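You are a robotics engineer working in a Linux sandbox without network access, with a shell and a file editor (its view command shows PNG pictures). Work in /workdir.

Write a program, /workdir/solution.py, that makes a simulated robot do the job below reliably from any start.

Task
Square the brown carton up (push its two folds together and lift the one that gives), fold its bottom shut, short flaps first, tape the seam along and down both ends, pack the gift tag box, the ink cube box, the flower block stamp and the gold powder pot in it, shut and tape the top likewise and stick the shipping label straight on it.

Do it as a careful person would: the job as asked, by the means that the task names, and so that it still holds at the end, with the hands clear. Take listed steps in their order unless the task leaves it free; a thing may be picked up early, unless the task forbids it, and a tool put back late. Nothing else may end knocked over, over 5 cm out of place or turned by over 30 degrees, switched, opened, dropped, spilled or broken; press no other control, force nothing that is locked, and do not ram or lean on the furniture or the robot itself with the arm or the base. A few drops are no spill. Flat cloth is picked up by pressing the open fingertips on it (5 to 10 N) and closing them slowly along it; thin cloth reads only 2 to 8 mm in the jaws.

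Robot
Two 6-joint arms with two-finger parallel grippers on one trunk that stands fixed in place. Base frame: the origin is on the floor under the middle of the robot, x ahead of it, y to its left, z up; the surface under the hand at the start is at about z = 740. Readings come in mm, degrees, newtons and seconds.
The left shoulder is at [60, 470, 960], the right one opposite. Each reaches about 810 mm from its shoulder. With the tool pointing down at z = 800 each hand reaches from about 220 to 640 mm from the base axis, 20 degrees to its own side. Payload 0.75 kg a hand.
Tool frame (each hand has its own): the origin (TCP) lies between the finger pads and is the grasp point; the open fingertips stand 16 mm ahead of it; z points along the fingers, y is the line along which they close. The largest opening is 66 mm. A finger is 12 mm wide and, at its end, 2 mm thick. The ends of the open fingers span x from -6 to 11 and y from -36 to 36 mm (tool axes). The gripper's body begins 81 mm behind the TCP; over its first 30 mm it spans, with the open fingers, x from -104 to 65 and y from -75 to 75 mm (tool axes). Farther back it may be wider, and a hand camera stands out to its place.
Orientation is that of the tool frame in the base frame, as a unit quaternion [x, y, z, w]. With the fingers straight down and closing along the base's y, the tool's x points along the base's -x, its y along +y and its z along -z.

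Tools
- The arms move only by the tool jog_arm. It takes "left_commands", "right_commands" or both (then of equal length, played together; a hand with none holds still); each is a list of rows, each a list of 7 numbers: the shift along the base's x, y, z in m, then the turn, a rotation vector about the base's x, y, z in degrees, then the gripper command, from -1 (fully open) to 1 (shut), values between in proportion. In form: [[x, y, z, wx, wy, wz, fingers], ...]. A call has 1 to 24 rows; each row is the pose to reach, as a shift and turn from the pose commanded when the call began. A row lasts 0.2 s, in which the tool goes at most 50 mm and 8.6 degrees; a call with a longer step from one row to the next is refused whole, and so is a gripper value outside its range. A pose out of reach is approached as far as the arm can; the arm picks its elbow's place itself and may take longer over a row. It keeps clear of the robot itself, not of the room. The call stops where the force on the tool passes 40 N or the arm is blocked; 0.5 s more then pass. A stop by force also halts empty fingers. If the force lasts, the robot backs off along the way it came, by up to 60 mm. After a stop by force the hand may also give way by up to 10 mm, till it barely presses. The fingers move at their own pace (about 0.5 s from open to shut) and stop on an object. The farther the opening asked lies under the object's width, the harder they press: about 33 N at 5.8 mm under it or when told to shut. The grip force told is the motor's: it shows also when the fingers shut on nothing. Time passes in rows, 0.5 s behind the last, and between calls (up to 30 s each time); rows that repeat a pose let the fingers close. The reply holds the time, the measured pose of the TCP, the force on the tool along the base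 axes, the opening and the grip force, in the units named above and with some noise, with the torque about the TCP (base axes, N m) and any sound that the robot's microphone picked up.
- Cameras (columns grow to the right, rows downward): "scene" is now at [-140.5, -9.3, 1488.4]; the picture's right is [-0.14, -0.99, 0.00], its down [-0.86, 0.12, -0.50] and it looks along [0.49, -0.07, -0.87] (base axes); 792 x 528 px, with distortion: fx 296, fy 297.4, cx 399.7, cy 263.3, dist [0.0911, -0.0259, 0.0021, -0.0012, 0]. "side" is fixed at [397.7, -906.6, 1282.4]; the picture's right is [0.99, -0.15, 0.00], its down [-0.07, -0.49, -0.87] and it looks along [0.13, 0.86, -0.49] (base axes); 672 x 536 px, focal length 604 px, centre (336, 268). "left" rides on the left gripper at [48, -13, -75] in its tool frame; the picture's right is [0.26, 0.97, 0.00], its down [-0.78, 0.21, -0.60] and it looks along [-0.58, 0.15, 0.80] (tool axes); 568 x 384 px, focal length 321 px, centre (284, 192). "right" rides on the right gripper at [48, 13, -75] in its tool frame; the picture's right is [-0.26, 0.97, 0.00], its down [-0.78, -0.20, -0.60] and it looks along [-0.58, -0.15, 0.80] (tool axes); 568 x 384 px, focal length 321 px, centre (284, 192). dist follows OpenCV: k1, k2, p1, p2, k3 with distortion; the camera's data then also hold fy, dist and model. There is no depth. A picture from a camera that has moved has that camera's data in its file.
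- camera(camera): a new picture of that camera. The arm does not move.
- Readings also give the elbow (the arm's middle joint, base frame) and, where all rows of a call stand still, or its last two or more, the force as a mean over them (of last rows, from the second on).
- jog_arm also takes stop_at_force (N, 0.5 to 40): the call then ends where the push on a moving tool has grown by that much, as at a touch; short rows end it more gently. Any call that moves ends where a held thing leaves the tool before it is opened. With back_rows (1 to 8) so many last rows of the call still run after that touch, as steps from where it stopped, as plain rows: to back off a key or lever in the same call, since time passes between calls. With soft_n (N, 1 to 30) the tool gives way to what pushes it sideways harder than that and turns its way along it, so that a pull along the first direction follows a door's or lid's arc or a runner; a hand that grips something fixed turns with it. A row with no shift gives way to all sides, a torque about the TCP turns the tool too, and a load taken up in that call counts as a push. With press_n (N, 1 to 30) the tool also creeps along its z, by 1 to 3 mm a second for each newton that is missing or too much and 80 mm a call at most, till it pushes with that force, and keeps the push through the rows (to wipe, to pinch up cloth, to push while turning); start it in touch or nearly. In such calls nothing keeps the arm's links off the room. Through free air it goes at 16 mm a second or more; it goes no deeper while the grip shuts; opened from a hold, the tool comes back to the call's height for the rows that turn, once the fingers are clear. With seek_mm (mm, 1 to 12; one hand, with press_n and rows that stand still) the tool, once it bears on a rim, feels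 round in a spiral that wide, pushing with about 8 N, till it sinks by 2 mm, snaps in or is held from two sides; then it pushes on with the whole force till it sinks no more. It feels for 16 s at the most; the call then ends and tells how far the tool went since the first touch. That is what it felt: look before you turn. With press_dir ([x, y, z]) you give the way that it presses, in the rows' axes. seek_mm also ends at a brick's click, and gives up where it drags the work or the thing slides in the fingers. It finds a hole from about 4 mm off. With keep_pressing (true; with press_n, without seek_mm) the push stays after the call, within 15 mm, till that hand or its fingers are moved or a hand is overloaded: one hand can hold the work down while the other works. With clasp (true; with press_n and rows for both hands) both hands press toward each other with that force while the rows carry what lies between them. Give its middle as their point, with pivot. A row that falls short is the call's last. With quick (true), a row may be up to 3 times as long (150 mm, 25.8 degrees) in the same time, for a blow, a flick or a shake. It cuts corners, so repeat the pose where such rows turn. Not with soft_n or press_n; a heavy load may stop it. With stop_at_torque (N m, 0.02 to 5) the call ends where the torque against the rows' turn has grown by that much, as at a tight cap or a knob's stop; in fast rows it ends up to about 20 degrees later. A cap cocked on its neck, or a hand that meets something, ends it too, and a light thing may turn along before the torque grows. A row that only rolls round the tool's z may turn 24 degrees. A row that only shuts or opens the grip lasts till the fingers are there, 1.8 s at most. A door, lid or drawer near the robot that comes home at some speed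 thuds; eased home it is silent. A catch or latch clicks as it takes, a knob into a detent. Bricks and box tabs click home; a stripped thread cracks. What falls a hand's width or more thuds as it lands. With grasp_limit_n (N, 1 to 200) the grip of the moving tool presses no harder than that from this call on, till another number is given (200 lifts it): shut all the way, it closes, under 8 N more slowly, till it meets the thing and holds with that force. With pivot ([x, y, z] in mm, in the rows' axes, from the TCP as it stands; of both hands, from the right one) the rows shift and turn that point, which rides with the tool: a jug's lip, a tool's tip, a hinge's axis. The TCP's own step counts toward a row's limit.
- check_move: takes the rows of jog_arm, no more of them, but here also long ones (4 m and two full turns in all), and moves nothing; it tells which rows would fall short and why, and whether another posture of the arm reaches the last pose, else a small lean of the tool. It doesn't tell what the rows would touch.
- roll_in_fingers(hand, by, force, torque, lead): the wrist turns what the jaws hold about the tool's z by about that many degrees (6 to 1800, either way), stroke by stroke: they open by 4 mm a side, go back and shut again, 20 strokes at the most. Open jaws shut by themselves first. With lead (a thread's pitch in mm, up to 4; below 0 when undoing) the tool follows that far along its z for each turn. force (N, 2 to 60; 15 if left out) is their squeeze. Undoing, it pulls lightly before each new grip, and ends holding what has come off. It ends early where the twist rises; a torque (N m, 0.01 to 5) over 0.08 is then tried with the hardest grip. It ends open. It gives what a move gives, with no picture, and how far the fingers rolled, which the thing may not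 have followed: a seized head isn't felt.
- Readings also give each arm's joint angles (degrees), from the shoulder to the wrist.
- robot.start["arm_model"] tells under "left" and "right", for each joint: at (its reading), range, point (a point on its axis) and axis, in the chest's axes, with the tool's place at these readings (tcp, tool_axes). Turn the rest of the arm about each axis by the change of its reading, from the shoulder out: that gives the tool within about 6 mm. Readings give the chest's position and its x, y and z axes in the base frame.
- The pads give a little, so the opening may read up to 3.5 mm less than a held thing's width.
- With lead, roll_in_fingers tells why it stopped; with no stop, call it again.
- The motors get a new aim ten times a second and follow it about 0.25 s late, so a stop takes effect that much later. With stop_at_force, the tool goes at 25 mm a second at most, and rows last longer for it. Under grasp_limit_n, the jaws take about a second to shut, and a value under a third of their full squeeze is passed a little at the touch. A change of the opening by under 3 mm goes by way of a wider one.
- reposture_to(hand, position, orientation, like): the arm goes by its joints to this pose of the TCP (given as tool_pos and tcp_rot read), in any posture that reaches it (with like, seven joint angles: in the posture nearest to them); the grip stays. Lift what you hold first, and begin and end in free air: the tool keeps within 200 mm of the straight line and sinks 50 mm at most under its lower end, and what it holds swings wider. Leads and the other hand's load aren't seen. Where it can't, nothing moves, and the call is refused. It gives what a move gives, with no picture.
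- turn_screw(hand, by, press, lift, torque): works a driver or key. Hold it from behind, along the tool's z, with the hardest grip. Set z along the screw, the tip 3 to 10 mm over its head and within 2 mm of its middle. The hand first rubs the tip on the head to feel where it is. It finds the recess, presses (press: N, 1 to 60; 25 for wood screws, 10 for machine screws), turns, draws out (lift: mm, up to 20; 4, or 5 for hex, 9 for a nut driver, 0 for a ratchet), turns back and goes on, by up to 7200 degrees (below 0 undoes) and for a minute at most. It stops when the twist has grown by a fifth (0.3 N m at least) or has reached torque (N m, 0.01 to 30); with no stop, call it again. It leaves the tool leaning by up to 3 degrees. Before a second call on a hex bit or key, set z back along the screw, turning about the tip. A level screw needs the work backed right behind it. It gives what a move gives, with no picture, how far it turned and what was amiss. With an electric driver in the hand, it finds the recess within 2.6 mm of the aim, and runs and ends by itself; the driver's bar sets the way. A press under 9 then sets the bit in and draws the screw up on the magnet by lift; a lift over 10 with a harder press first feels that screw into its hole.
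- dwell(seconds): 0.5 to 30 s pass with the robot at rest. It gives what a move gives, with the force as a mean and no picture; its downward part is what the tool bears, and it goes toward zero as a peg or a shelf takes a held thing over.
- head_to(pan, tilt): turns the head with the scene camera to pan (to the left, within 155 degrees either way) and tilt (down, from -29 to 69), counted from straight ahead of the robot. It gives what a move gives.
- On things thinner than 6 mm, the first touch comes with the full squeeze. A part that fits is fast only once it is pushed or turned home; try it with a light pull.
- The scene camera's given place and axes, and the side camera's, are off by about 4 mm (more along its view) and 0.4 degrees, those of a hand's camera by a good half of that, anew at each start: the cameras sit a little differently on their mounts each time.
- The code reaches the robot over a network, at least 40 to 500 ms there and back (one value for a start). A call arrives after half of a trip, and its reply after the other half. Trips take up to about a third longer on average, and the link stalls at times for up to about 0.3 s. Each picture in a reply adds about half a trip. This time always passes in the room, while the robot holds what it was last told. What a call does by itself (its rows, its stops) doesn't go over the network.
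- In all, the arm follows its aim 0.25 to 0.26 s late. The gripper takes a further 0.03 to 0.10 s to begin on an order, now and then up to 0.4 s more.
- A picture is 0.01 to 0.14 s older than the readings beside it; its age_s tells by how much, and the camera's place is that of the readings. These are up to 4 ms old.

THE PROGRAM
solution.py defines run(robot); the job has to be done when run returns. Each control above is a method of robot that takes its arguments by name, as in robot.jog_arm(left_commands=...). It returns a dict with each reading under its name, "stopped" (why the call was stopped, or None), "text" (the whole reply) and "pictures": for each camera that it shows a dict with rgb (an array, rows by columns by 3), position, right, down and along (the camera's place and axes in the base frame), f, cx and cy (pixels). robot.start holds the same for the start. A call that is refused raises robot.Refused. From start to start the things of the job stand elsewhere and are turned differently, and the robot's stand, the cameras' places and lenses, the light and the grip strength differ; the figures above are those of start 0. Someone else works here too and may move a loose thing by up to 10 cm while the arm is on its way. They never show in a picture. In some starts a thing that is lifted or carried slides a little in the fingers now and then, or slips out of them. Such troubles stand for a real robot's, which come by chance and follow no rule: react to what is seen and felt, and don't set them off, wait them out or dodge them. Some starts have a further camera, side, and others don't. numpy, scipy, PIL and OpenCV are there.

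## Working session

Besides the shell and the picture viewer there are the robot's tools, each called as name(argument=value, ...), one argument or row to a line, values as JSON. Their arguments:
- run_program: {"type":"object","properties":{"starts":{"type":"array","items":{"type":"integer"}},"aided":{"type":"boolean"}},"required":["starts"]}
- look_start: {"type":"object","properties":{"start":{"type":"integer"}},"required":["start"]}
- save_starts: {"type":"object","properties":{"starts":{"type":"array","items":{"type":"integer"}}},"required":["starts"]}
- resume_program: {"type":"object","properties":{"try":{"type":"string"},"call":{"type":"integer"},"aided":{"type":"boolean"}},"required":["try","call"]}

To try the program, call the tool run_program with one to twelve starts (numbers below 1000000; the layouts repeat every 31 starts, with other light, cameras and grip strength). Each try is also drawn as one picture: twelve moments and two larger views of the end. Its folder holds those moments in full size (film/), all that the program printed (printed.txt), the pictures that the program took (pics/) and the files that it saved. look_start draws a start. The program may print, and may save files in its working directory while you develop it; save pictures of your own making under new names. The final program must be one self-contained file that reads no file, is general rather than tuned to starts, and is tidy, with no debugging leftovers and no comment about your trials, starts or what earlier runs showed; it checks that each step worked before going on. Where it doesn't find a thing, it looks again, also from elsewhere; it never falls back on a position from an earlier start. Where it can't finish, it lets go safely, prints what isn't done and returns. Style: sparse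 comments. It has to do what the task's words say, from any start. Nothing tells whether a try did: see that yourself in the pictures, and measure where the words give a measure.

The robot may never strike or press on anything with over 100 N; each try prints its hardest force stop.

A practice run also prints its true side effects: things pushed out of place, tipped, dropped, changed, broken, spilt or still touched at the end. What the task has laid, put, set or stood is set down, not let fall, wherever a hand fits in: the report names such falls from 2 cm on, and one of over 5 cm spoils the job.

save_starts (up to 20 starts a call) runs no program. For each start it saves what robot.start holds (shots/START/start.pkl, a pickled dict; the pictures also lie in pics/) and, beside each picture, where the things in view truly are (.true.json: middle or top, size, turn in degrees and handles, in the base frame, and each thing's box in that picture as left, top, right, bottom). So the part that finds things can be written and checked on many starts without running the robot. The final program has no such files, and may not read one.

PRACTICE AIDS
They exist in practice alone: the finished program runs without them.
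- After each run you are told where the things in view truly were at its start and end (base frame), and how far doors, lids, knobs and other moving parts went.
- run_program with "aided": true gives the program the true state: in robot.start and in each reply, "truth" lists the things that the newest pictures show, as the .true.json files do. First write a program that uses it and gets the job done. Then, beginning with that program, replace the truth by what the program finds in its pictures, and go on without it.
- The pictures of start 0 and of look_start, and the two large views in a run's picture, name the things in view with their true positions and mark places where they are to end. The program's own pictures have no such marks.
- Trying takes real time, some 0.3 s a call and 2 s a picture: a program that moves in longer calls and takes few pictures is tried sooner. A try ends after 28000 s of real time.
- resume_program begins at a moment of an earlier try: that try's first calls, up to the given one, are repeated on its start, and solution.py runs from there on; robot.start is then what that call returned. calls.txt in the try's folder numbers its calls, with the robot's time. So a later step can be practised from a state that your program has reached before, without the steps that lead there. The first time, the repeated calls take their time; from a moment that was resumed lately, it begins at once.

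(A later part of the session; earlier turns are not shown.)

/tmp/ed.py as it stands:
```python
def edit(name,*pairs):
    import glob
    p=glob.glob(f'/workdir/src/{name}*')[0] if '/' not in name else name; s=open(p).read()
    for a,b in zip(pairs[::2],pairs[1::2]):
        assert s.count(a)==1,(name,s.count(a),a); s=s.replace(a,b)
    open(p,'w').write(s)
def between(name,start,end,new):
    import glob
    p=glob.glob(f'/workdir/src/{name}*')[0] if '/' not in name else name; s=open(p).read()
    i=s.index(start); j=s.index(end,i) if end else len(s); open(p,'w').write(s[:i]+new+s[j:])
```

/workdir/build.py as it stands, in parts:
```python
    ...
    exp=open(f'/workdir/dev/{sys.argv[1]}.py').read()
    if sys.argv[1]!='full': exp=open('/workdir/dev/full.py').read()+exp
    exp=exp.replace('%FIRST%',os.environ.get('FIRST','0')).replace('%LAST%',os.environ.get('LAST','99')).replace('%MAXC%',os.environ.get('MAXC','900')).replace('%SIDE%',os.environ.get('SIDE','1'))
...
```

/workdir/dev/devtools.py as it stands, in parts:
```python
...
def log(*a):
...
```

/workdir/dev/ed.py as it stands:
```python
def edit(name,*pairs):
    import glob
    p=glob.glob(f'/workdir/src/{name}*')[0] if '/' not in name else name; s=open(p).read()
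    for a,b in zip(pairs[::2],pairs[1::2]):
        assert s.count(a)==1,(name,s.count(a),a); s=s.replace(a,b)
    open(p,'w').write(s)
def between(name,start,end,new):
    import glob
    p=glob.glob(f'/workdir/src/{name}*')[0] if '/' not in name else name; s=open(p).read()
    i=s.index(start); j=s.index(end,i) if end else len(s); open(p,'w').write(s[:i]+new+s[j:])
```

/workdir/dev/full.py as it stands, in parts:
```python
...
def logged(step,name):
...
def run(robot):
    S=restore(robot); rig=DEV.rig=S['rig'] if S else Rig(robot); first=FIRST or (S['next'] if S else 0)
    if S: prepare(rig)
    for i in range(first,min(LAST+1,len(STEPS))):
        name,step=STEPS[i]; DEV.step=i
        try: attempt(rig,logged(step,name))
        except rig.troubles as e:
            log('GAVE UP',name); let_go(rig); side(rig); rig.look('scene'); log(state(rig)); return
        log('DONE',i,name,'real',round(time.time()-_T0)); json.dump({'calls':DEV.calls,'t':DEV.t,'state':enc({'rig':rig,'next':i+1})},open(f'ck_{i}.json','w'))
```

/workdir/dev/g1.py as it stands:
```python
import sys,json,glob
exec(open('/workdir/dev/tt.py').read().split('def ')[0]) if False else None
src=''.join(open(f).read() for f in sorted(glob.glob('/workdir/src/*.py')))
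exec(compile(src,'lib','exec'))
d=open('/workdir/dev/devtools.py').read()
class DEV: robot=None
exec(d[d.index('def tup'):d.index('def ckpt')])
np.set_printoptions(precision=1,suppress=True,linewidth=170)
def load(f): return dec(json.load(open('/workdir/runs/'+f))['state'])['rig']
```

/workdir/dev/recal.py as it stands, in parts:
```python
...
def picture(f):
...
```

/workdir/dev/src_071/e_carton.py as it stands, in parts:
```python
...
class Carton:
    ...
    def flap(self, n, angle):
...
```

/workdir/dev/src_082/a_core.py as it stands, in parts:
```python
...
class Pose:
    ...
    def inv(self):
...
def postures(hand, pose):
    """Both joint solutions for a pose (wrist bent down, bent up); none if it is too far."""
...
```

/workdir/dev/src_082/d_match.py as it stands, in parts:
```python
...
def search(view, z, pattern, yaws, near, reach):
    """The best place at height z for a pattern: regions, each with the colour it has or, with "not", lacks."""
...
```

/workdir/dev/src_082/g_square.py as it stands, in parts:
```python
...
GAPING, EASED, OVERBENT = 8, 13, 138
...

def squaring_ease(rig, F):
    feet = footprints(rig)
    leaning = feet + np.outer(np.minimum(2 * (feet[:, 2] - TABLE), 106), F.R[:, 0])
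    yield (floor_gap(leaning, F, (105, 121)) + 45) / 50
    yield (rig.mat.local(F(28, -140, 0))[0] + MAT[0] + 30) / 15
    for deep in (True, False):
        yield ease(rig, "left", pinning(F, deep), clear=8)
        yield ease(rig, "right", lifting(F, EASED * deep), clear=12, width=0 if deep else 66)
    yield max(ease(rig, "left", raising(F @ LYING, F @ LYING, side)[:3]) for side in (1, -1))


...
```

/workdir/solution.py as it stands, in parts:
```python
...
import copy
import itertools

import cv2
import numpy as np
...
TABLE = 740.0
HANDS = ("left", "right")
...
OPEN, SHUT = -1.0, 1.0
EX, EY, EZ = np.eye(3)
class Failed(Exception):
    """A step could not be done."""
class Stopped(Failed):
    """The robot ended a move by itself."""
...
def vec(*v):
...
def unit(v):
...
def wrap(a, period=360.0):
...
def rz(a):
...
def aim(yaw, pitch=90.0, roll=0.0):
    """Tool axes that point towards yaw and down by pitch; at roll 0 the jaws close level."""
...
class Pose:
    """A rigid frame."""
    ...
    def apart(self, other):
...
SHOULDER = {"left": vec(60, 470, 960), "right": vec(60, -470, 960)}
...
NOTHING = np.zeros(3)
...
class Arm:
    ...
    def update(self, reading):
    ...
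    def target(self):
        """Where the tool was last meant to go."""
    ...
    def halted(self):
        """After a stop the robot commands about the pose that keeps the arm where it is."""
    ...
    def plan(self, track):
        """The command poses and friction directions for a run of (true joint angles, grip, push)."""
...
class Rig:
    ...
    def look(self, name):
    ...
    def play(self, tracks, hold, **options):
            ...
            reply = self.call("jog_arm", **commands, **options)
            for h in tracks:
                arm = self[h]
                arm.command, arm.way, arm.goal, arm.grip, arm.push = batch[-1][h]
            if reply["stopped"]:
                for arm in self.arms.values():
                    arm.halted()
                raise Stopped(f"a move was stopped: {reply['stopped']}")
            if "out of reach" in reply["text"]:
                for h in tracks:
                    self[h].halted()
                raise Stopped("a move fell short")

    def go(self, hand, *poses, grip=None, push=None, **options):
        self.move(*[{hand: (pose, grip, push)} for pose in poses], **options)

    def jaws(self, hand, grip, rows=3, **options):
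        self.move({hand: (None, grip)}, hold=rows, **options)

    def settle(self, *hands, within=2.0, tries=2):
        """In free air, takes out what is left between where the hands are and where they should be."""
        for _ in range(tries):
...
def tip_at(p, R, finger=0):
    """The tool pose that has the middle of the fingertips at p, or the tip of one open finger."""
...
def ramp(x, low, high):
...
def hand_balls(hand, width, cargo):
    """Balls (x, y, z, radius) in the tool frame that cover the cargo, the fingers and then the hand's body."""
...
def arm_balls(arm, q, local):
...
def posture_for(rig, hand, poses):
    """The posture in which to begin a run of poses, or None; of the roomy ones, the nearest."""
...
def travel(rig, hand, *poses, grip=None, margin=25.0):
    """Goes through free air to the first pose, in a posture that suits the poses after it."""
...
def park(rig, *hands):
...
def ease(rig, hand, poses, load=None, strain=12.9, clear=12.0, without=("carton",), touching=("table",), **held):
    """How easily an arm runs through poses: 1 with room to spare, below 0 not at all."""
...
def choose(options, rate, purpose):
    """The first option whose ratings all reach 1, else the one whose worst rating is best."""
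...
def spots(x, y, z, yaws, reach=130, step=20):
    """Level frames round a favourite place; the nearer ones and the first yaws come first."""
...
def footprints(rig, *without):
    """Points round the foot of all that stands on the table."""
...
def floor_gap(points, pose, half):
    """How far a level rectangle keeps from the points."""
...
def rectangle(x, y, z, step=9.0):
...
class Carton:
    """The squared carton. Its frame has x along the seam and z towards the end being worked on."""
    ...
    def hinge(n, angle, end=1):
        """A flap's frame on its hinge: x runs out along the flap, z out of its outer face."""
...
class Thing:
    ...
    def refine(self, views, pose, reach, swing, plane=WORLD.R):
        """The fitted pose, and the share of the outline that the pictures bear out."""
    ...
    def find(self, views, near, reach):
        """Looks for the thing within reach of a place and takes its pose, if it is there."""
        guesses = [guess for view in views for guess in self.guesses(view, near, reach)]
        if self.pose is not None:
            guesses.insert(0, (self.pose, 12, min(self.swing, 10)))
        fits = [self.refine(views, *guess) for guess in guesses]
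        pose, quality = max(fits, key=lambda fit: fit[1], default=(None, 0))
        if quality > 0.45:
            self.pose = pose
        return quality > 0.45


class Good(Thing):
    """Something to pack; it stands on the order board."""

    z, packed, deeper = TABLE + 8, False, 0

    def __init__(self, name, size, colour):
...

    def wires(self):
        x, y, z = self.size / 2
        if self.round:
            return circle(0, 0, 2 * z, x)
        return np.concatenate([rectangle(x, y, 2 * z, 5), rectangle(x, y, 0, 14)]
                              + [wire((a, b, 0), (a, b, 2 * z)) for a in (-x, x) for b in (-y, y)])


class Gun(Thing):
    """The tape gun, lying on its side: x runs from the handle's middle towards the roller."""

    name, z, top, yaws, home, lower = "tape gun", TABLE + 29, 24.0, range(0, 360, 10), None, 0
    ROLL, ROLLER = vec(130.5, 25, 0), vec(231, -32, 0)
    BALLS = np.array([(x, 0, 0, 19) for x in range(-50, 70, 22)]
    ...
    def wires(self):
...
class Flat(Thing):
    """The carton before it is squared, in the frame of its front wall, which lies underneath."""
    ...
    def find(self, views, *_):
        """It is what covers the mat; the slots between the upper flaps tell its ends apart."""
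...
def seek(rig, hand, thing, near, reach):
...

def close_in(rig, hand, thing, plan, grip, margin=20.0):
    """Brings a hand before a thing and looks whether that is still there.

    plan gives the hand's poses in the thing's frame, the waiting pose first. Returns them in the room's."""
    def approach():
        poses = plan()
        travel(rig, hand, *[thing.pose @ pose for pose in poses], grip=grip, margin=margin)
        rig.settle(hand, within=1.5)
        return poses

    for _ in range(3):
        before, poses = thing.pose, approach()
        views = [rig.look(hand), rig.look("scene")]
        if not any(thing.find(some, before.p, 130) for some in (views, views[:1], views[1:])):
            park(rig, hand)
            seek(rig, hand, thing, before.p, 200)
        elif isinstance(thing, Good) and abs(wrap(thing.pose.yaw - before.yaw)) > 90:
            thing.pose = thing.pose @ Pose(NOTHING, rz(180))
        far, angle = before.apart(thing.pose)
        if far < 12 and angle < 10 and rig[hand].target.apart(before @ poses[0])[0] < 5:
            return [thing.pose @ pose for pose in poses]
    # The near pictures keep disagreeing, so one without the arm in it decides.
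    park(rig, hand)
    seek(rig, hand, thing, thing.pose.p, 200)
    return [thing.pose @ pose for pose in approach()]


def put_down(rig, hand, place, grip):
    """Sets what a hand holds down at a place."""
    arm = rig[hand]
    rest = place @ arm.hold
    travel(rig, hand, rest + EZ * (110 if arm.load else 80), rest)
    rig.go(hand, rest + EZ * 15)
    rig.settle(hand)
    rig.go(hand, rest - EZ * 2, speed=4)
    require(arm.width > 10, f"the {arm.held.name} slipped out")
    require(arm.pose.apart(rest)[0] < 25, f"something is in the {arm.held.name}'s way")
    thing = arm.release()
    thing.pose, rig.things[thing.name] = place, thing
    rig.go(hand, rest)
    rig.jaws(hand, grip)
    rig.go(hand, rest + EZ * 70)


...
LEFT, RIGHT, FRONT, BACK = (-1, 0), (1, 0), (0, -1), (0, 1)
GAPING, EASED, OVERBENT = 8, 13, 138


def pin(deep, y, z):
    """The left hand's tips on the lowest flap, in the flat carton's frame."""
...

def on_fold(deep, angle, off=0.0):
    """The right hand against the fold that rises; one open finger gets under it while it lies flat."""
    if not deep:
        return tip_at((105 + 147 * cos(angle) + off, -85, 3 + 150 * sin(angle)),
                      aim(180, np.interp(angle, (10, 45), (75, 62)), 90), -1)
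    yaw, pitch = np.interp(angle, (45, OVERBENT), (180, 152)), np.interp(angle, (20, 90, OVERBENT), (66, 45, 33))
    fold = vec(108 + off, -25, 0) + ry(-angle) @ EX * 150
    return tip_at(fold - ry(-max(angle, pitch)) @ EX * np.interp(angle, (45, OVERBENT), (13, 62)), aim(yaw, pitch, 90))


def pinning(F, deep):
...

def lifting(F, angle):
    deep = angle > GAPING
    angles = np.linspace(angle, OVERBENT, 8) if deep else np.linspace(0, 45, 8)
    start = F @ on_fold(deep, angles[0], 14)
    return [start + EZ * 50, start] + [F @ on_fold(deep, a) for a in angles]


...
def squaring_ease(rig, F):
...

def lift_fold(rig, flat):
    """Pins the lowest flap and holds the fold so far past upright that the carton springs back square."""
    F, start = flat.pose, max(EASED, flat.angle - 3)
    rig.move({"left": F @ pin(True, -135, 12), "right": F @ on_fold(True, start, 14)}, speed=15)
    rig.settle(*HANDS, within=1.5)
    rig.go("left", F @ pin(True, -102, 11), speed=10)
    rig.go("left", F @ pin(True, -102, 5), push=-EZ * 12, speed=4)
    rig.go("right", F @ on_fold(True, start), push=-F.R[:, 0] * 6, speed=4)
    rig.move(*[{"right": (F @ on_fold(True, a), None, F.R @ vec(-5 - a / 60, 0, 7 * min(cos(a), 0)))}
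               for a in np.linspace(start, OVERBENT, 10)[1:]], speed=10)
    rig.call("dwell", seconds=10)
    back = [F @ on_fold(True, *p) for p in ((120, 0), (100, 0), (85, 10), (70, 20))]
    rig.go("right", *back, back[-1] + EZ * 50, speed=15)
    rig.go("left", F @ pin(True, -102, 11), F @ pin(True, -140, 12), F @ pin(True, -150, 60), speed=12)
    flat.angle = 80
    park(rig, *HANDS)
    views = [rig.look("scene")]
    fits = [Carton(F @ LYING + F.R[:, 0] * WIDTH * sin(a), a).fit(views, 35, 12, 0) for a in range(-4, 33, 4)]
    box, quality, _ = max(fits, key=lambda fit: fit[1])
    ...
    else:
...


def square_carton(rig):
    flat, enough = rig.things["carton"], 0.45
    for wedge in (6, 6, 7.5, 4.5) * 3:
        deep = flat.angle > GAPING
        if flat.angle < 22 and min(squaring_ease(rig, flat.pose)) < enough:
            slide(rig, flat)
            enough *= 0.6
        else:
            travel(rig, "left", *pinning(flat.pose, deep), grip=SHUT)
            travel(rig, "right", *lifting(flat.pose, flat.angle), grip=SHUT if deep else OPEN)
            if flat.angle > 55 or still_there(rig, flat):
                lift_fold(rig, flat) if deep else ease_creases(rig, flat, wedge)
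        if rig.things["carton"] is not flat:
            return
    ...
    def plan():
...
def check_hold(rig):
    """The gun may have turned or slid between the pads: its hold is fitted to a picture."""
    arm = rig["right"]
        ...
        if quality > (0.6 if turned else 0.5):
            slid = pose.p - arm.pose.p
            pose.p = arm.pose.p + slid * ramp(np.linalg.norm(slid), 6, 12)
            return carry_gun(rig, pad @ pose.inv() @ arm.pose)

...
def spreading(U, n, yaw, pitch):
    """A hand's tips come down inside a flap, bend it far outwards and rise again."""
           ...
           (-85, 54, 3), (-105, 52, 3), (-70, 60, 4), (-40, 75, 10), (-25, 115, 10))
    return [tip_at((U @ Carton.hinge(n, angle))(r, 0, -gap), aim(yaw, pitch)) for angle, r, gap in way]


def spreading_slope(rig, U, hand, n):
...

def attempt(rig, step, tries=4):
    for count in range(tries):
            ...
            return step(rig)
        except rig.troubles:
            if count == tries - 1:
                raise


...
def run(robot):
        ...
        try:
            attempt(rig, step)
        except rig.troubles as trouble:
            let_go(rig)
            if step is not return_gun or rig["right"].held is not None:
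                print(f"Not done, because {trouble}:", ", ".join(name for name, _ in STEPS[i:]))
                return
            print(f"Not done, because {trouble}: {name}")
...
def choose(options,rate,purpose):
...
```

View /tmp/l.png

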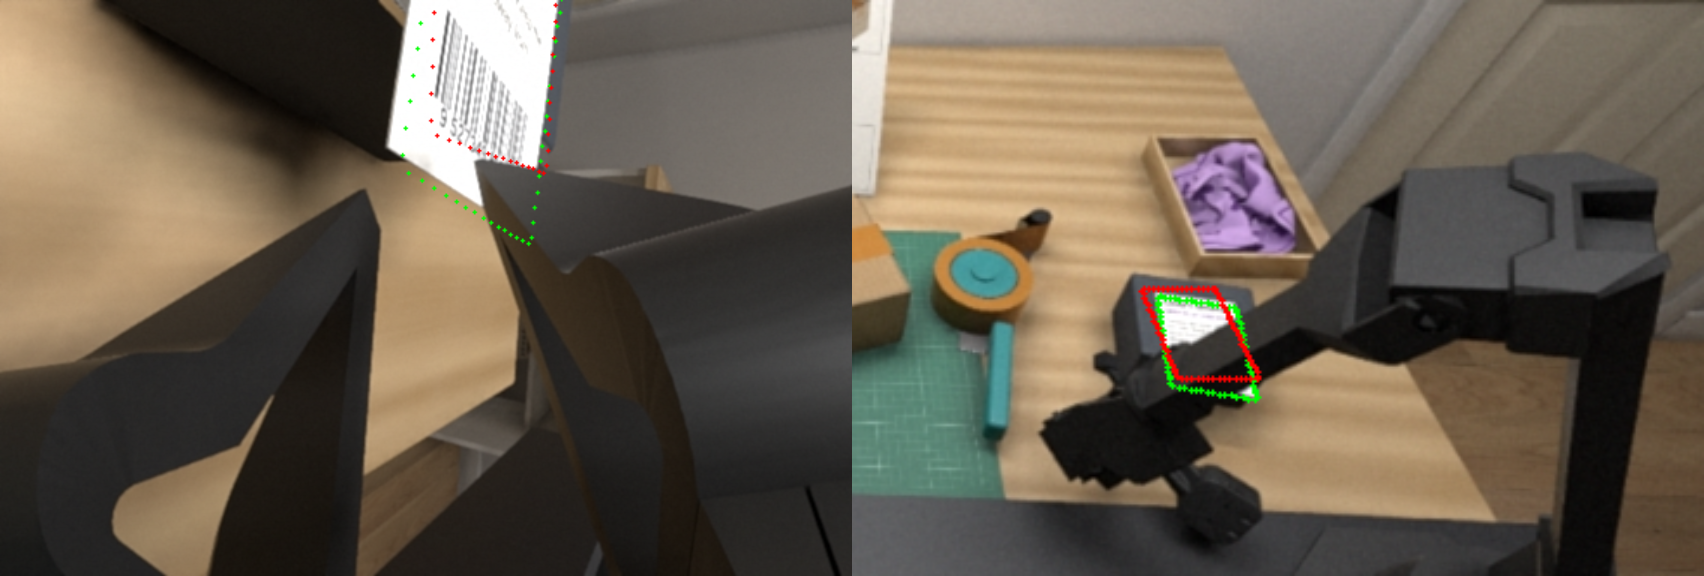

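```bash
cd /workdir; grep -h "shipping label" runs/083_start*/log.txt runs/080_start*/log.txt | sed 's/.*label //; s/  */ /g' | awk '{printf "%s | ",$0}' | cut -c1-1800; echo; cd dev && cat > e_tmp.py <<'E'
from ed import *
edit('i_',
'''            slid = pose.p - arm.pose.p
            pose.p = arm.pose.p + slid * ramp(np.linalg.norm(slid), 6, 12)
''','''            slid = (pose.p - arm.pose.p) @ gun.R
            slid = vec(max(slid[0], 0), 0, min(slid[2], 0))
            pose.p = arm.pose.p + gun.R @ slid * ramp(np.linalg.norm(slid), 6, 12)
''',
'"""The gun may have turned or slid between the pads: its hold is fitted to a picture."""',
'"""The gun may have turned between the pads, or slid the way it hangs: its hold is fitted to a picture."""')
between('f_','def close_in','def put_down','''def close_in(rig, hand, thing, plan, grip, margin=20.0):
    """Brings a hand before a thing and looks whether that is still there.

    One that the hand hides twice running, and that lay still in between, is taken to be there.
    plan gives the hand's poses in the thing's frame, the waiting pose first. Returns them in the room's."""
    hidden_at = None
    for _ in range(5):
        before, poses = thing.pose, plan()
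        travel(rig, hand, *[before @ pose for pose in poses], grip=grip, margin=margin)
        rig.settle(hand, within=1.5)
        if not thing.find_nearby(rig.look(hand), rig.look("scene")):
            if hidden_at is None or hidden_at.apart(before)[0] > 12:
                hidden_at = before
                park(rig, hand)
                seek(rig, hand, thing, before.p, 200)
        elif isinstance(thing, Good) and abs(wrap(thing.pose.yaw - before.yaw)) > 90:
            thing.pose = thing.pose @ Pose(NOTHING, rz(180))
        far, angle = before.apart(thing.pose)
        if far < 12 and angle < 10 and rig[hand].target.apart(before @ poses[0])[0] < 5:
            return [thing.pose @ pose for pose in poses]
    raise Failed(f"the {thing.name} did not stay where it was")


''')
edit('f_',
'''            self.pose = pose
        return quality > 0.45


class Good''','''            self.pose = pose
        return quality > 0.45

    def find_nearby(self, close, wide):
        """Looks round the last place in a hand's picture and the scene's, together or alone."""
        return any(self.find(views, self.pose.p, 130) for views in ([close, wide], [close], [wide]))


class Good''',
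'''    def wires(self):
        return rectangle(*self.HALF, 0, 5)
''','''    def wires(self):
        return rectangle(*self.HALF, 0, 5)

    def find_nearby(self, close, wide):
        """From close by the print can pass for the rim, so only small corrections are taken."""
        for views in ([close, wide], [wide]):
            pose, quality = self.refine(views, self.pose, 12, 10)
            far, angle = pose.apart(self.pose)
            if quality > 0.45 and far < 9 and angle < 6:
                self.pose = pose
                return True
        return False
''')
edit('j_',
'''    return [tip_at((U @ Carton.hinge(n, angle))(r, 0, -gap), aim(yaw, pitch)) for angle, r, gap in way]
''','''    aside = EY * n[1] * 8
    return [tip_at((U @ Carton.hinge(n, angle))(r, 0, -gap) + aside * ramp(angle, -30, 0), aim(yaw, pitch))
            for angle, r, gap in way]
''')
edit('g_',
'''def square_carton(rig):
''','''def tug(rig, flat):
    """The left hand draws the half open carton towards the right arm by its lowest flap."""
    F = flat.pose
    moved = F + unit((SHOULDER["right"] - F.p) * vec(1, 1, 0)) * 38
    travel(rig, "left", *pinning(F, True), moved @ pin(True, -102, 5), grip=SHUT)
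    rig.go("left", F @ pin(True, -135, 12), speed=15)
    rig.settle("left", within=1.5)
    rig.go("left", F @ pin(True, -102, 11), speed=10)
    rig.go("left", F @ pin(True, -102, 5), moved @ pin(True, -102, 5), push=-EZ * 9, speed=4)
    rig.go("left", *[moved @ pin(True, *p) for p in ((-102, 11), (-140, 12), (-150, 60))], speed=12)
    flat.pose = moved
    park(rig, *HANDS)
    seek(rig, "left", flat, rig.mat.p, 0)


def square_carton(rig):
''',
'''            enough *= 0.6
        else:
''','''            enough *= 0.6
        elif flat.angle >= 22 and ease(rig, "right", lifting(flat.pose, flat.angle), without=("carton", "tape gun"),
                                       width=0) < enough:
            tug(rig, flat)
            enough *= 0.6
        else:
''')
E
python3 e_tmp.py; cd ..; python3 build.py final; python3 dev/lint.py; awk 'length>120' solution.py
cat > /tmp/t.py <<'E'
exec(open('/workdir/dev/g1.py').read())
rig=load('083_start225/ck_t117.json'); flat=rig.things['carton']; F=flat.pose
for k in (0,1,2):
    M=F+unit((SHOULDER["right"] - F.p) * vec(1, 1, 0)) * 30*k
    print(M.p,round(ease(rig,'right',lifting(M,58),width=0),2),round(ease(rig,'left',pinning(F,True)+[M@pin(True,-102,5)]),2))
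for r in ('083_start148','083_start149'):
    rig=load(f'{r}/ck_6.json'); box=rig.things['carton']
    for pair in ((LEFT,RIGHT),(BACK,FRONT)):
        st={h:(n,*spreading_slope(rig,box.pose,h,n)[1]) for h,n in zip(HANDS,pair)}
        g=[]
        for k in (0,1,2,3):
            B=[arm_balls(rig[h],posture_for(rig,h,spreading(box.pose,*st[h])[k:]),hand_balls(h,0,None)) for h in HANDS]
            g.append(round((cdist(B[0][0],B[1][0])-B[0][1][:,None]-B[1][1]).min()))
        print(r,g)
rig=load('083_start225/ck_0.json'); feet=footprints(rig)
def rate(F):
    yield (floor_gap(feet, F @ Flat.MIDDLE, Flat.HALF) + 5) / 20
    yield from squaring_ease(rig, F)
G=choose(spots(485, rig.mat.p[1] + 100, TABLE, (-90, -98, -82, -106, -74), 96, 12),rate,'x'); print(G.p,G.yaw,np.round(list(rate(G)),2)*10)
for c in ('ck_t45','ck_t63'):
    F=load(f'083_start225/{c}.json').things['carton'].pose; print(F.p,F.yaw,np.round(list(rate(F)),2)*10)
E
python3 /tmp/t.py
```

```text
True [ 422.7 -351.5] 9 d0 true ([421.0, -349.0, 815.0], -80.0) | True [ 404.8 -452.1] -20 d1 true ([404.0, -452.0, 815.0], -111.0) | True [ 453.4 -292.1] -16 d1 true ([454.0, -289.0, 815.0], -106.0) | True [ 468.5 -342.2] 0 d1 true ([464.0, -345.0, 815.0], -90.0) | True [ 526.6 -466.7] -24 d0 true ([516.0, -464.0, 815.0], -113.0) | True [ 399.5 -318.8] -4 d5 true ([395.0, -313.0, 815.0], -93.0) | True [ 471.1 -466.5] -16 d1 true ([464.0, -465.0, 815.0], -106.0) | False [ 368.8 -405.6] -9 d0 true ([363.0, -406.0, 815.0], -99.0) | True [ 379.8 -404.2] 3 d11 true ([363.0, -406.0, 815.0], -99.0) | False [ 379.8 -404.2] 3 d0 true ([363.0, -406.0, 815.0], -99.0) | True [ 387.3 -399.6] 4 d9 true ([363.0, -406.0, 815.0], -99.0) | True [ 465. -316.9] 18 d0 true ([463.0, -317.0, 815.0], -73.0) | True [ 393.8 -352.2] -22 d0 true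 ([395.0, -353.0, 815.0], -112.0) | False [ 404.7 -454.9] -21 d0 true None | True [ 402.2 -457.4] -24 d4 true None | True [ 453.7 -294.6] -16 d0 true None | True [ 469.4 -346.3] 0 d0 true None | True [ 522.9 -465.8] -24 d6 true None | True [ 470.8 -466.9] -16 d4 true None | True [ 455.5 -440.2] -22 d0 true None | True [ 569.6 -440.7] -9 d5 true None | True [ 464.9 -447.3] 0 d1 true None | True [ 376.5 -347.9] -4 d0 true None | True [ 460. -298.2] 0 d1 true None | 

once: ['__matmul__', '__sub__', '__add__', '__getitem__', '__call__']
undefined: set()
attrs never read: set()
[522.4 216.7 740. ] -1 1.49
[505.6 191.8 740. ] 0.53 1.49
[488.9 167.  740. ] -1 1.49
083_start148 [87, 87, 166, 200]
083_start148 [24, 28, 43, 60]
083_start149 [87, 87, 165, 200]
083_start149 [25, 32, 62, 77]
[485.  202.5 740. ] -98.0 [14.3 17.4 67.3  6.7  5.8 21.7 19.2 17.6]
[488.1 200.  740. ] -97.46107652617509 [13.5 17.9 69.4  9.5  5.9 21.5 19.1 16.9]
[502. 197. 740.] -103.50835090088248 [10.8 16.  78.5 17.1  4.2 19.1 18.9 23.3]
```

```bash
cd /workdir/dev && cat > e_tmp.py <<'E'
from ed import *
edit('g_',
'''    moved = F + unit((SHOULDER["right"] - F.p) * vec(1, 1, 0)) * 38
''','''    moved = choose(spots(*F.p, (F.yaw,), 45, 15)[1:], lambda G: [lifting_ease(rig, G, flat.angle)], "to open the carton")
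''',
'''        elif flat.angle >= 22 and ease(rig, "right", lifting(flat.pose, flat.angle), without=("carton", "tape gun"),
                                       width=0) < enough:
''','''        elif flat.angle >= 22 and lifting_ease(rig, flat.pose, flat.angle) < enough:
''',
'''def squaring_ease(rig, F):
''','''def lifting_ease(rig, F, angle):
    return ease(rig, "right", lifting(F, angle), width=0 if angle > GAPING else 66)


def squaring_ease(rig, F):
''',
'''        yield ease(rig, "right", lifting(F, EASED * deep), clear=12, width=0 if deep else 66)
''','''        yield lifting_ease(rig, F, EASED * deep)
''',
'"""The left hand draws the half open carton towards the right arm by its lowest flap."""','"""The left hand draws the half open carton by its lowest flap to where the right arm reaches it better."""',
'''    moved = choose(spots(*F.p, (F.yaw,), 45, 15)[1:], lambda G: [lifting_ease(rig, G, flat.angle)], "to open the carton")
''','''    moved = choose(spots(*F.p, (F.yaw,), 45, 15)[1:], lambda G: [lifting_ease(rig, G, flat.angle)],
                   "to open the carton")
''')
E
python3 e_tmp.py; cd ..; cat > /tmp/t.py <<'E'
exec(open('/workdir/dev/g1.py').read())
rig=load('083_start225/ck_t117.json'); flat=rig.things['carton']; F=flat.pose
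for a in (58,13):
  for dx in (15,0,-15,-30,-45):
    print(dx,[round(lifting_ease(rig,F+vec(dx,dy,0),a),1) for dy in (0,-15,-30,-45,-60,-90)])
M=F+vec(-33,-50,0)
for p in lifting(M,58):
    print([np.round(q) for q in postures('right',rig['right'].base.inv()@p)])
print(choose(spots(*F.p, (F.yaw,), 45, 15)[1:], lambda G: [lifting_ease(rig, G, 58)],'x').p-F.p)
import glob,re
for f in sorted(glob.glob('/workdir/runs/08[03]*/log.txt')):
    print(f[14:26],[re.search(r'flat (.*?) true',l).group(1) for l in open(f) if 'still_there' in l and 'flat' in l][-1], sum('still_there' in l for l in open(f)))
E
python3 /tmp/t.py
```

```text
15 [-1, -1, np.float64(0.2), np.float64(0.5), np.float64(0.6), -1]
0 [-1, np.float64(0.1), np.float64(0.4), np.float64(0.4), -1, -1]
-15 [-1, np.float64(0.3), np.float64(0.3), -1, -1, -1]
-30 [np.float64(0.2), np.float64(0.5), -1, -1, -1, -1]
-45 [np.float64(0.4), np.float64(0.1), -1, -1, -1, -1]
15 [-1, -1, np.float64(-0.3), np.float64(-0.7), -1, -1]
0 [-1, np.float64(0.1), np.float64(-0.3), np.float64(-0.7), -1, -1]
-15 [-1, np.float64(0.3), np.float64(-0.3), -1, -1, -1]
-30 [np.float64(0.2), np.float64(0.5), np.float64(0.1), -1, -1, -1]
-45 [np.float64(0.4), np.float64(0.7), -1, -1, -1, -1]
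[array([44., 30., 82., 29., 41., 39.]), array([  44.,   30.,   82., -151.,  -41., -141.])]
[array([44., 34., 85., 34., 34., 33.]), array([  44.,   34.,   85., -146.,  -34., -147.])]
[array([45., 36., 82., 32., 35., 36.]), array([  45.,   36.,   82., -148.,  -35., -144.])]
[array([47., 38., 79., 33., 31., 40.]), array([  47.,   38.,   79., -147.,  -31., -140.])]
[array([49., 40., 77., 33., 27., 44.]), array([  49.,   40.,   77., -147.,  -27., -136.])]
[array([51., 43., 74., 32., 21., 48.]), array([  51.,   43.,   74., -148.,  -21., -132.])]
[array([52., 46., 72., 29., 16., 55.]), array([  52.,   46.,   72., -151.,  -16., -125.])]
[array([54., 50., 69., 22., 11., 64.]), array([  54.,   50.,   69., -158.,  -11., -116.])]
[array([56., 53., 67.,  1.,  6., 88.]), array([  56.,   53.,   67., -179.,   -6.,  -92.])]
[array([ 58.,  57.,  65., -76.,   4., 168.]), array([ 58.,  57.,  65., 104.,  -4., -12.])]
[-30. -15.   0.]
080_start212 [493.6  83.8] y-91 a14 4
080_start213 [492.9 210.2] y-91 a14 5
080_start214 [477.5 179.4] y-87 a14 3
080_start215 [499.6  64.4] y-88 a14 2
080_start216 [511.9 182.5] y-110 a14 5
080_start217 [497.   57.1] y-91 a14 4
080_start218 [500.  65.] y-92 a14 3
080_start219 [515.6  66. ] y-94 a13 3
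080_start220 [470.5 136.4] y-87 a14 4
080_start221 [496.2  78.7] y-94 a14 3
080_start222 [494.7 180.5] y-92 a14 3
080_start223 [498.3 201.8] y-102 a14 4
083_start148 [499.2  84.2] y-94 a14 3
083_start149 [503.6 170.8] y-91 a14 4
083_start150 [487.5  90.5] y-90 a14 4
083_start151 [500.4 210.9] y-92 a13 6
083_start152 [479.9 183.1] y-87 a13 3
083_start153 [503.4  61.9] y-87 a14 2
083_start154 [528.2 169.6] y-115 a14 7
083_start155 [523.7  61.3] y-96 a13 2
083_start225 [507.7 198.2] y-105 a8 4
083_start227 [500.  138.5] y-91 a14 3
083_start231 [471.  199.4] y-80 a13 3
083_start234 [486.4 179.4] y-90 a14 3
```

```bash
cd /workdir/dev && cat > e_tmp.py <<'E'
from ed import *
edit('g_',
'GAPING, EASED, OVERBENT = 8, 13, 138\n','GAPING, EASED, OVERBENT = 8, 13, 138\nLAST_PITCHES = (33, 42, 26)\n',
'def on_fold(deep, angle, off=0.0):','def on_fold(deep, angle, off=0.0, last=LAST_PITCHES[0]):',
'''    yaw, pitch = np.interp(angle, (45, OVERBENT), (180, 152)), np.interp(angle, (20, 90, OVERBENT), (66, 45, 33))
''','''    yaw, pitch = np.interp(angle, (45, OVERBENT), (180, 152)), np.interp(angle, (20, 90, OVERBENT), (66, 45, last))
''',
'def lifting(F, angle):','def lifting(F, angle, last):',
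'[F @ on_fold(deep, a) for a in angles]','[F @ on_fold(deep, a, 0, last) for a in angles]',
'''def lifting_ease(rig, F, angle):
    return ease(rig, "right", lifting(F, angle), width=0 if angle > GAPING else 66)
''','''def lifting_ease(rig, F, angle, last=LAST_PITCHES[0]):
    return ease(rig, "right", lifting(F, angle, last), width=0 if angle > GAPING else 66)
''',
'def lift_fold(rig, flat):','def lift_fold(rig, flat, last):',
'(F @ on_fold(True, a), None, F.R @','(F @ on_fold(True, a, 0, last), None, F.R @',
'[F @ on_fold(True, *p) for p in ((120, 0)','[F @ on_fold(True, *p, last) for p in ((120, 0)',
'''        deep = flat.angle > GAPING
        if flat.angle < 22''','''        deep = flat.angle > GAPING
        last = max(LAST_PITCHES, key=lambda pitch: min(lifting_ease(rig, flat.pose, flat.angle, pitch), 0.6))
        if flat.angle < 22''',
'lifting_ease(rig, flat.pose, flat.angle) < enough','lifting_ease(rig, flat.pose, flat.angle, last) < enough / 2',
'*lifting(flat.pose, flat.angle), grip','*lifting(flat.pose, flat.angle, last), grip',
'lift_fold(rig, flat) if deep','lift_fold(rig, flat, last) if deep')
E
python3 e_tmp.py; cd ..; cat > /tmp/t.py <<'E'
exec(open('/workdir/dev/g1.py').read())
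rig=load('083_start225/ck_t117.json'); flat=rig.things['carton']; F=flat.pose
for dx in (15,0,-15,-30,-45):
    print(dx,[tuple(float(round(lifting_ease(rig,F+vec(dx,dy,0),58,l),1)) for l in LAST_PITCHES) for dy in (0,-15,-30,-45,-60,-90)])
import glob,json
for f in sorted(glob.glob('/workdir/runs/083*')):
    cks=[c for c in glob.glob(f+'/ck_t*.json') if json.load(open(c))['state']['__d'][1][1]==1]
    cks=sorted(cks,key=lambda c:int(c.split('_t')[-1][:-5]))
    for c in cks[::-1]:
        rig=load(c[14:]); flat=rig.things['carton']
        if isinstance(flat,Flat): print(c[14:],flat.angle,[float(round(lifting_ease(rig,flat.pose,flat.angle,l),1)) for l in LAST_PITCHES]); break
E
python3 /tmp/t.py;  python3 build.py final; python3 dev/lint.py; awk 'length>120' solution.py; grep -n "on_fold(\|lifting(" solution.py | cut -c1-140
```

```text
15 [(-1.0, -1.0, -1.0), (-1.0, -1.0, -1.0), (0.2, -1.0, -1.0), (0.5, 0.2, 0.2), (0.6, 0.6, -1.0), (-1.0, 1.1, -1.0)]
0 [(-1.0, -1.0, -1.0), (0.1, -1.0, -1.0), (0.4, -1.0, 0.5), (0.4, 0.5, -1.0), (-1.0, 0.8, -1.0), (-1.0, 1.2, -1.0)]
-15 [(-1.0, -1.0, -1.0), (0.3, -1.0, -1.0), (0.3, 0.4, 0.4), (-1.0, 0.7, -1.0), (-1.0, 1.0, -1.0), (-1.0, 1.2, -1.0)]
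-30 [(0.2, -1.0, -1.0), (0.5, 0.2, -1.0), (-1.0, 0.6, -1.0), (-1.0, 0.9, -1.0), (-1.0, 1.1, -1.0), (-1.0, 1.0, -1.0)]
-45 [(0.4, -1.0, -1.0), (0.1, 0.4, -1.0), (-1.0, 0.8, -1.0), (-1.0, 1.0, -1.0), (-1.0, 1.3, -1.0), (-1.0, 0.8, -1.0)]
083_start148/ck_t64.json 19.0 [0.6, 0.7, 0.8]
083_start149/ck_t76.json 16.0 [0.8, 0.8, -1.0]
083_start150/ck_t79.json 14.5 [1.1, 1.1, 1.1]
083_start151/ck_t97.json 13.0 [0.2, -1.0, -1.0]
083_start152/ck_t62.json 13.0 [0.8, 0.7, -1.0]
083_start153/ck_t51.json 14.5 [1.5, 1.5, 1.4]
083_start154/ck_t133.json 13.0 [0.3, -1.0, -1.0]
083_start155/ck_t51.json 13.0 [0.7, 0.9, 0.9]
083_start225/ck_t149.json 59.5 [-1.0, -1.0, -1.0]
083_start227/ck_t68.json 13.0 [0.8, 0.8, 0.5]
083_start231/ck_t62.json 14.5 [0.6, 0.4, 0.6]
083_start234/ck_t64.json 13.0 [0.8, 0.7, -1.0]
once: ['__call__', '__matmul__', '__add__', '__sub__', '__getitem__']
undefined: set()
attrs never read: set()
1583:def on_fold(deep, angle, off=0.0, last=LAST_PITCHES[0]):
1597:def lifting(F, angle, last):
1600:    start = F @ on_fold(deep, angles[0], 14)
1601:    return [start + EZ * 50, start] + [F @ on_fold(deep, a, 0, last) for a in angles]
1617:    return ease(rig, "right", lifting(F, angle, last), width=0 if angle > GAPING else 66)
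1680:    rig.move({"left": F @ pin(False, -140, 8), "right": F @ on_fold(False, 0, 14)}, speed=15)
1687:    rig.go("right", F @ on_fold(False, 0), push=-F.R[:, 0] * 6, speed=4)
1688:    rig.go("right", *[F @ on_fold(False, a) for a in (10, 20, 30, 45)], push=-F.R[:, 0] * 6, speed=8)
1689:    away = [F @ on_fold(False, *p) for p in ((25, -2), (EASED, 4), (EASED, 20))]
1698:    rig.move({"left": F @ pin(True, -135, 12), "right": F @ on_fold(True, start, 14)}, speed=15)
1702:    rig.go("right", F @ on_fold(True, start), push=-F.R[:, 0] * 6, speed=4)
1703:    rig.move(*[{"right": (F @ on_fold(True, a, 0, last), None, F.R @ vec(-5 - a / 60, 0, 7 * min(cos(a), 0)))}
1706:    back = [F @ on_fold(True, *p, last) for p in ((120, 0), (100, 0), (85, 10), (70, 20))]
1751:            travel(rig, "right", *lifting(flat.pose, flat.angle, last), grip=SHUT if deep else OPEN)
```

```bash
cd /workdir/dev && grep -h "out of reach" ../runs/*/log.txt | sed 's/.*text: //' | sed 's/[0-9.]\+/N/g' | sort | uniq -c | sort -rn | head -5 | cut -c1-260; cat > e_tmp.py <<'E'
from ed import *
edit('g_','LAST_PITCHES = (33, 42, 26)','LAST_PITCHES = (33, 42)',
'''    moved = choose(spots(*F.p, (F.yaw,), 45, 15)[1:], lambda G: [lifting_ease(rig, G, flat.angle)],
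                   "to open the carton")
''','''    moved = choose(spots(*F.p, (F.yaw,), 45, 15)[1:],
                   lambda G: [max(lifting_ease(rig, G, flat.angle, last) for last in LAST_PITCHES)],
                   "to open the carton")
''')
edit('a_','import itertools\n','import itertools\nimport re\n',
'''            if "out of reach" in reply["text"]:
                for h in tracks:
                    self[h].halted()
                raise Stopped("a move fell short")
''','''            if "out of reach" in reply["text"]:
                self.fell_short(tracks, reply["text"])

    def fell_short(self, hands, text):
        """A few millimetres do not matter; the next free move takes them out."""
        misses = np.array(re.findall(r"short by ([\\d.]+) mm and ([\\d.]+) degrees", text), float)
        for h in hands:
            self[h].adrift = True
        if not len(misses) or (misses > (8, 3)).any():
            for h in hands:
                self[h].halted()
            raise Stopped("a move fell short")
''')
edit('z_','''def attempt(rig, step, tries=4):''','''def attempt(rig, name, step, tries=4):''',
'''        except rig.troubles:
            if count == tries - 1:
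                raise
''','''        except rig.troubles as trouble:
            if count == tries - 1:
                raise
            print(f"Trying again to {name}, because {trouble}")
''','attempt(rig, step)\n','attempt(rig, name, step)\n')
edit('/workdir/dev/full.py','attempt(rig,logged(step,name))','attempt(rig,name,logged(step,name))')
E
python3 e_tmp.py; cd ..; python3 build.py final; python3 dev/lint.py; awk 'length>120' solution.py; sed -n '/^def square_carton/,/^def stand_up/p' solution.py; cat > /tmp/t.py <<'E'
exec(open('/workdir/dev/g1.py').read())
import pickle,glob,re as R
def view(f):
    d=pickle.load(open(f,'rb')); v=object.__new__(View); v.__dict__.update(d); v.pose=Pose(*d['pose']); return v
print([l for l in open('/workdir/src/b_view.py').read().split('class View')[1].split('\n')[:26]])
E
python3 /tmp/t.py | tr ',' '\n' | head -0; sed -n '/^class View/,/def local_rays/p' src/b_view.py; ls dev/*.py | tr '\n' ' '; grep -l "pkl" dev/*.py | head
```

```text
     14 right hand out of reach, approached as far as the arm can: row N (row N: the arm would meet the robot's body; short by N mm and N degrees)
     12 right hand out of reach, approached as far as the arm can: row N (row N: the arm can't take that pose from this posture; short by N mm and N degrees)
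     10 left hand out of reach, approached as far as the arm can: row N (row N: the arm can't take that pose from this posture; short by N mm and N degrees)
     10 left hand out of reach, approached as far as the arm can: row N (row N: joint N at its end (N is at the shoulder); short by N mm and N degrees)
      9 right hand out of reach, approached as far as the arm can: row N (row N: joint N at its end (N is at the shoulder); short by N mm and N degrees)
once: ['__sub__', '__add__', '__call__', '__matmul__', '__getitem__']
undefined: set()
attrs never read: set()
def square_carton(rig):
    flat, enough = rig.things["carton"], 0.45
    for wedge in (6, 6, 7.5, 4.5) * 3:
        deep = flat.angle > GAPING
        last = max(LAST_PITCHES, key=lambda pitch: min(lifting_ease(rig, flat.pose, flat.angle, pitch), 0.6))
        if flat.angle < 22 and min(squaring_ease(rig, flat.pose)) < enough:
            slide(rig, flat)
            enough *= 0.6
        elif flat.angle >= 22 and lifting_ease(rig, flat.pose, flat.angle, last) < enough / 2:
            tug(rig, flat)
            enough *= 0.6
        else:
            travel(rig, "left", *pinning(flat.pose, deep), grip=SHUT)
            travel(rig, "right", *lifting(flat.pose, flat.angle, last), grip=SHUT if deep else OPEN)
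            if flat.angle > 55 or still_there(rig, flat):
                lift_fold(rig, flat, last) if deep else ease_creases(rig, flat, wedge)
        if rig.things["carton"] is not flat:
            return
        if flat.angle < 55:
            seek(rig, "left", flat, rig.mat.p, 0)
    raise Failed("the carton did not open")


def stand_up(rig):
class View:
    """A picture with its camera."""

    def __init__(self, picture, tint=None):
        self.rgb = np.asarray(picture["rgb"])
        u, _, v = np.linalg.svd(np.column_stack([picture["right"], picture["down"], picture["along"]]))
        self.pose = Pose(picture["position"], u @ v)
        self.focal = vec(picture["f"], picture.get("fy", picture["f"]))
        self.centre = vec(picture["cx"], picture["cy"]) - 0.5
        self.lens = np.array(picture.get("dist", np.zeros(5)), float)
        self.prepare(tint)

    def prepare(self, tint):
        """Evens out the camera's brightness and colour cast; without a tint, by the mat's green."""
        self.smooth = cv2.GaussianBlur(self.rgb.astype(np.float32), (0, 0), 0.7)
        r, g, b = cv2.split(self.smooth)
        mat = (g > 1.2 * r + 3) & (g < 1.9 * r) & (g > b) & (g > 35)
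        if tint is None and mat.sum() > 1500:
            tint = MAT_COLOUR / np.median(self.smooth[mat], axis=0)
        self.tint = tint
        if tint is not None:
            self.smooth *= tint.astype(np.float32)
        r, g, b = cv2.split(self.smooth)
        self.green = ramp((g - r) / (g + r + 12), 0.04, 0.14) * (1 - self.colour("teal"))
        self.brown = ramp((r - b) / (r + b + 12), 0.03, 0.12)

    def colour(self, name):
        """How much each pixel has a colour, from 0 to 1."""
        if name.startswith("not "):
            return 1 - self.colour(name[4:])
        if " or " in name:
            return np.maximum(*map(self.colour, name.split(" or ", 1)))
        r, g, b = cv2.split(self.smooth + 6)
        most, least = np.maximum(np.maximum(r, g), b), np.minimum(np.minimum(r, g), b)
        return {"brown": lambda: self.brown,
                "white": lambda: ramp(least, 105, 140) * ramp(least / most, 0.72, 0.84),
                "dark": lambda: 1 - ramp(most, 85, 135), "light": lambda: ramp(most, 115, 160),
                "teal": lambda: ramp(g / r, 1.12, 1.3) * np.maximum(ramp(b / g, 0.87, 0.93), ramp(g / r, 1.7, 2)),
                "purple": lambda: ramp(np.minimum(r, b) / g, 1.02, 1.12)}[name]()

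    def project(self, P):
        q = self.pose.local(P)
        depth = np.maximum(q[..., 2], 1e-3)
        x, y = np.clip(q[..., 0] / depth, -1.8, 1.8), np.clip(q[..., 1] / depth, -1.8, 1.8)
        k1, k2, p1, p2, k3 = self.lens
        r = x * x + y * y
        gain = 1 + r * (k1 + r * (k2 + r * k3))
        bent = [x * gain + 2 * p1 * x * y + p2 * (r + 2 * x * x), y * gain + p1 * (r + 2 * y * y) + 2 * p2 * x * y]
        return np.stack(bent, -1) * self.focal + self.centre

    def local_rays(self, uv):
dev/crop.py dev/d10.py dev/d11.py dev/d12.py dev/d13.py dev/d14.py dev/d15.py dev/d16.py dev/d17.py dev/d18.py dev/d19.py dev/d20.py dev/d21.py dev/d3.py dev/d4.py dev/d5.py dev/d6.py dev/d7.py dev/d8.py dev/d9.py dev/devtools.py dev/dry.py dev/e1.py dev/e2.py dev/e_tmp.py dev/ed.py dev/final_082.py dev/fp.py dev/full.py dev/g1.py dev/g2.py dev/g3.py dev/g4.py dev/geo.py dev/kin.py dev/lay.py dev/lib0.py dev/lib1.py dev/lint.py dev/matfit.py dev/mont.py dev/off.py dev/off2.py dev/ov.py dev/p1.py dev/p2.py dev/p3.py dev/par.py dev/recal.py dev/t1.py dev/t2.py dev/t3.py dev/t4.py dev/t5.py dev/t6.py dev/t7.py dev/tc.py dev/tp.py dev/tp2.py dev/tp3.py dev/tp4.py dev/tp5.py dev/tt.py dev/x1.py dev/d10.py
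dev/d12.py
dev/d16.py
dev/d17.py
dev/d18.py
dev/d19.py
dev/d20.py
dev/d21.py
dev/d9.py
dev/devtools.py
```

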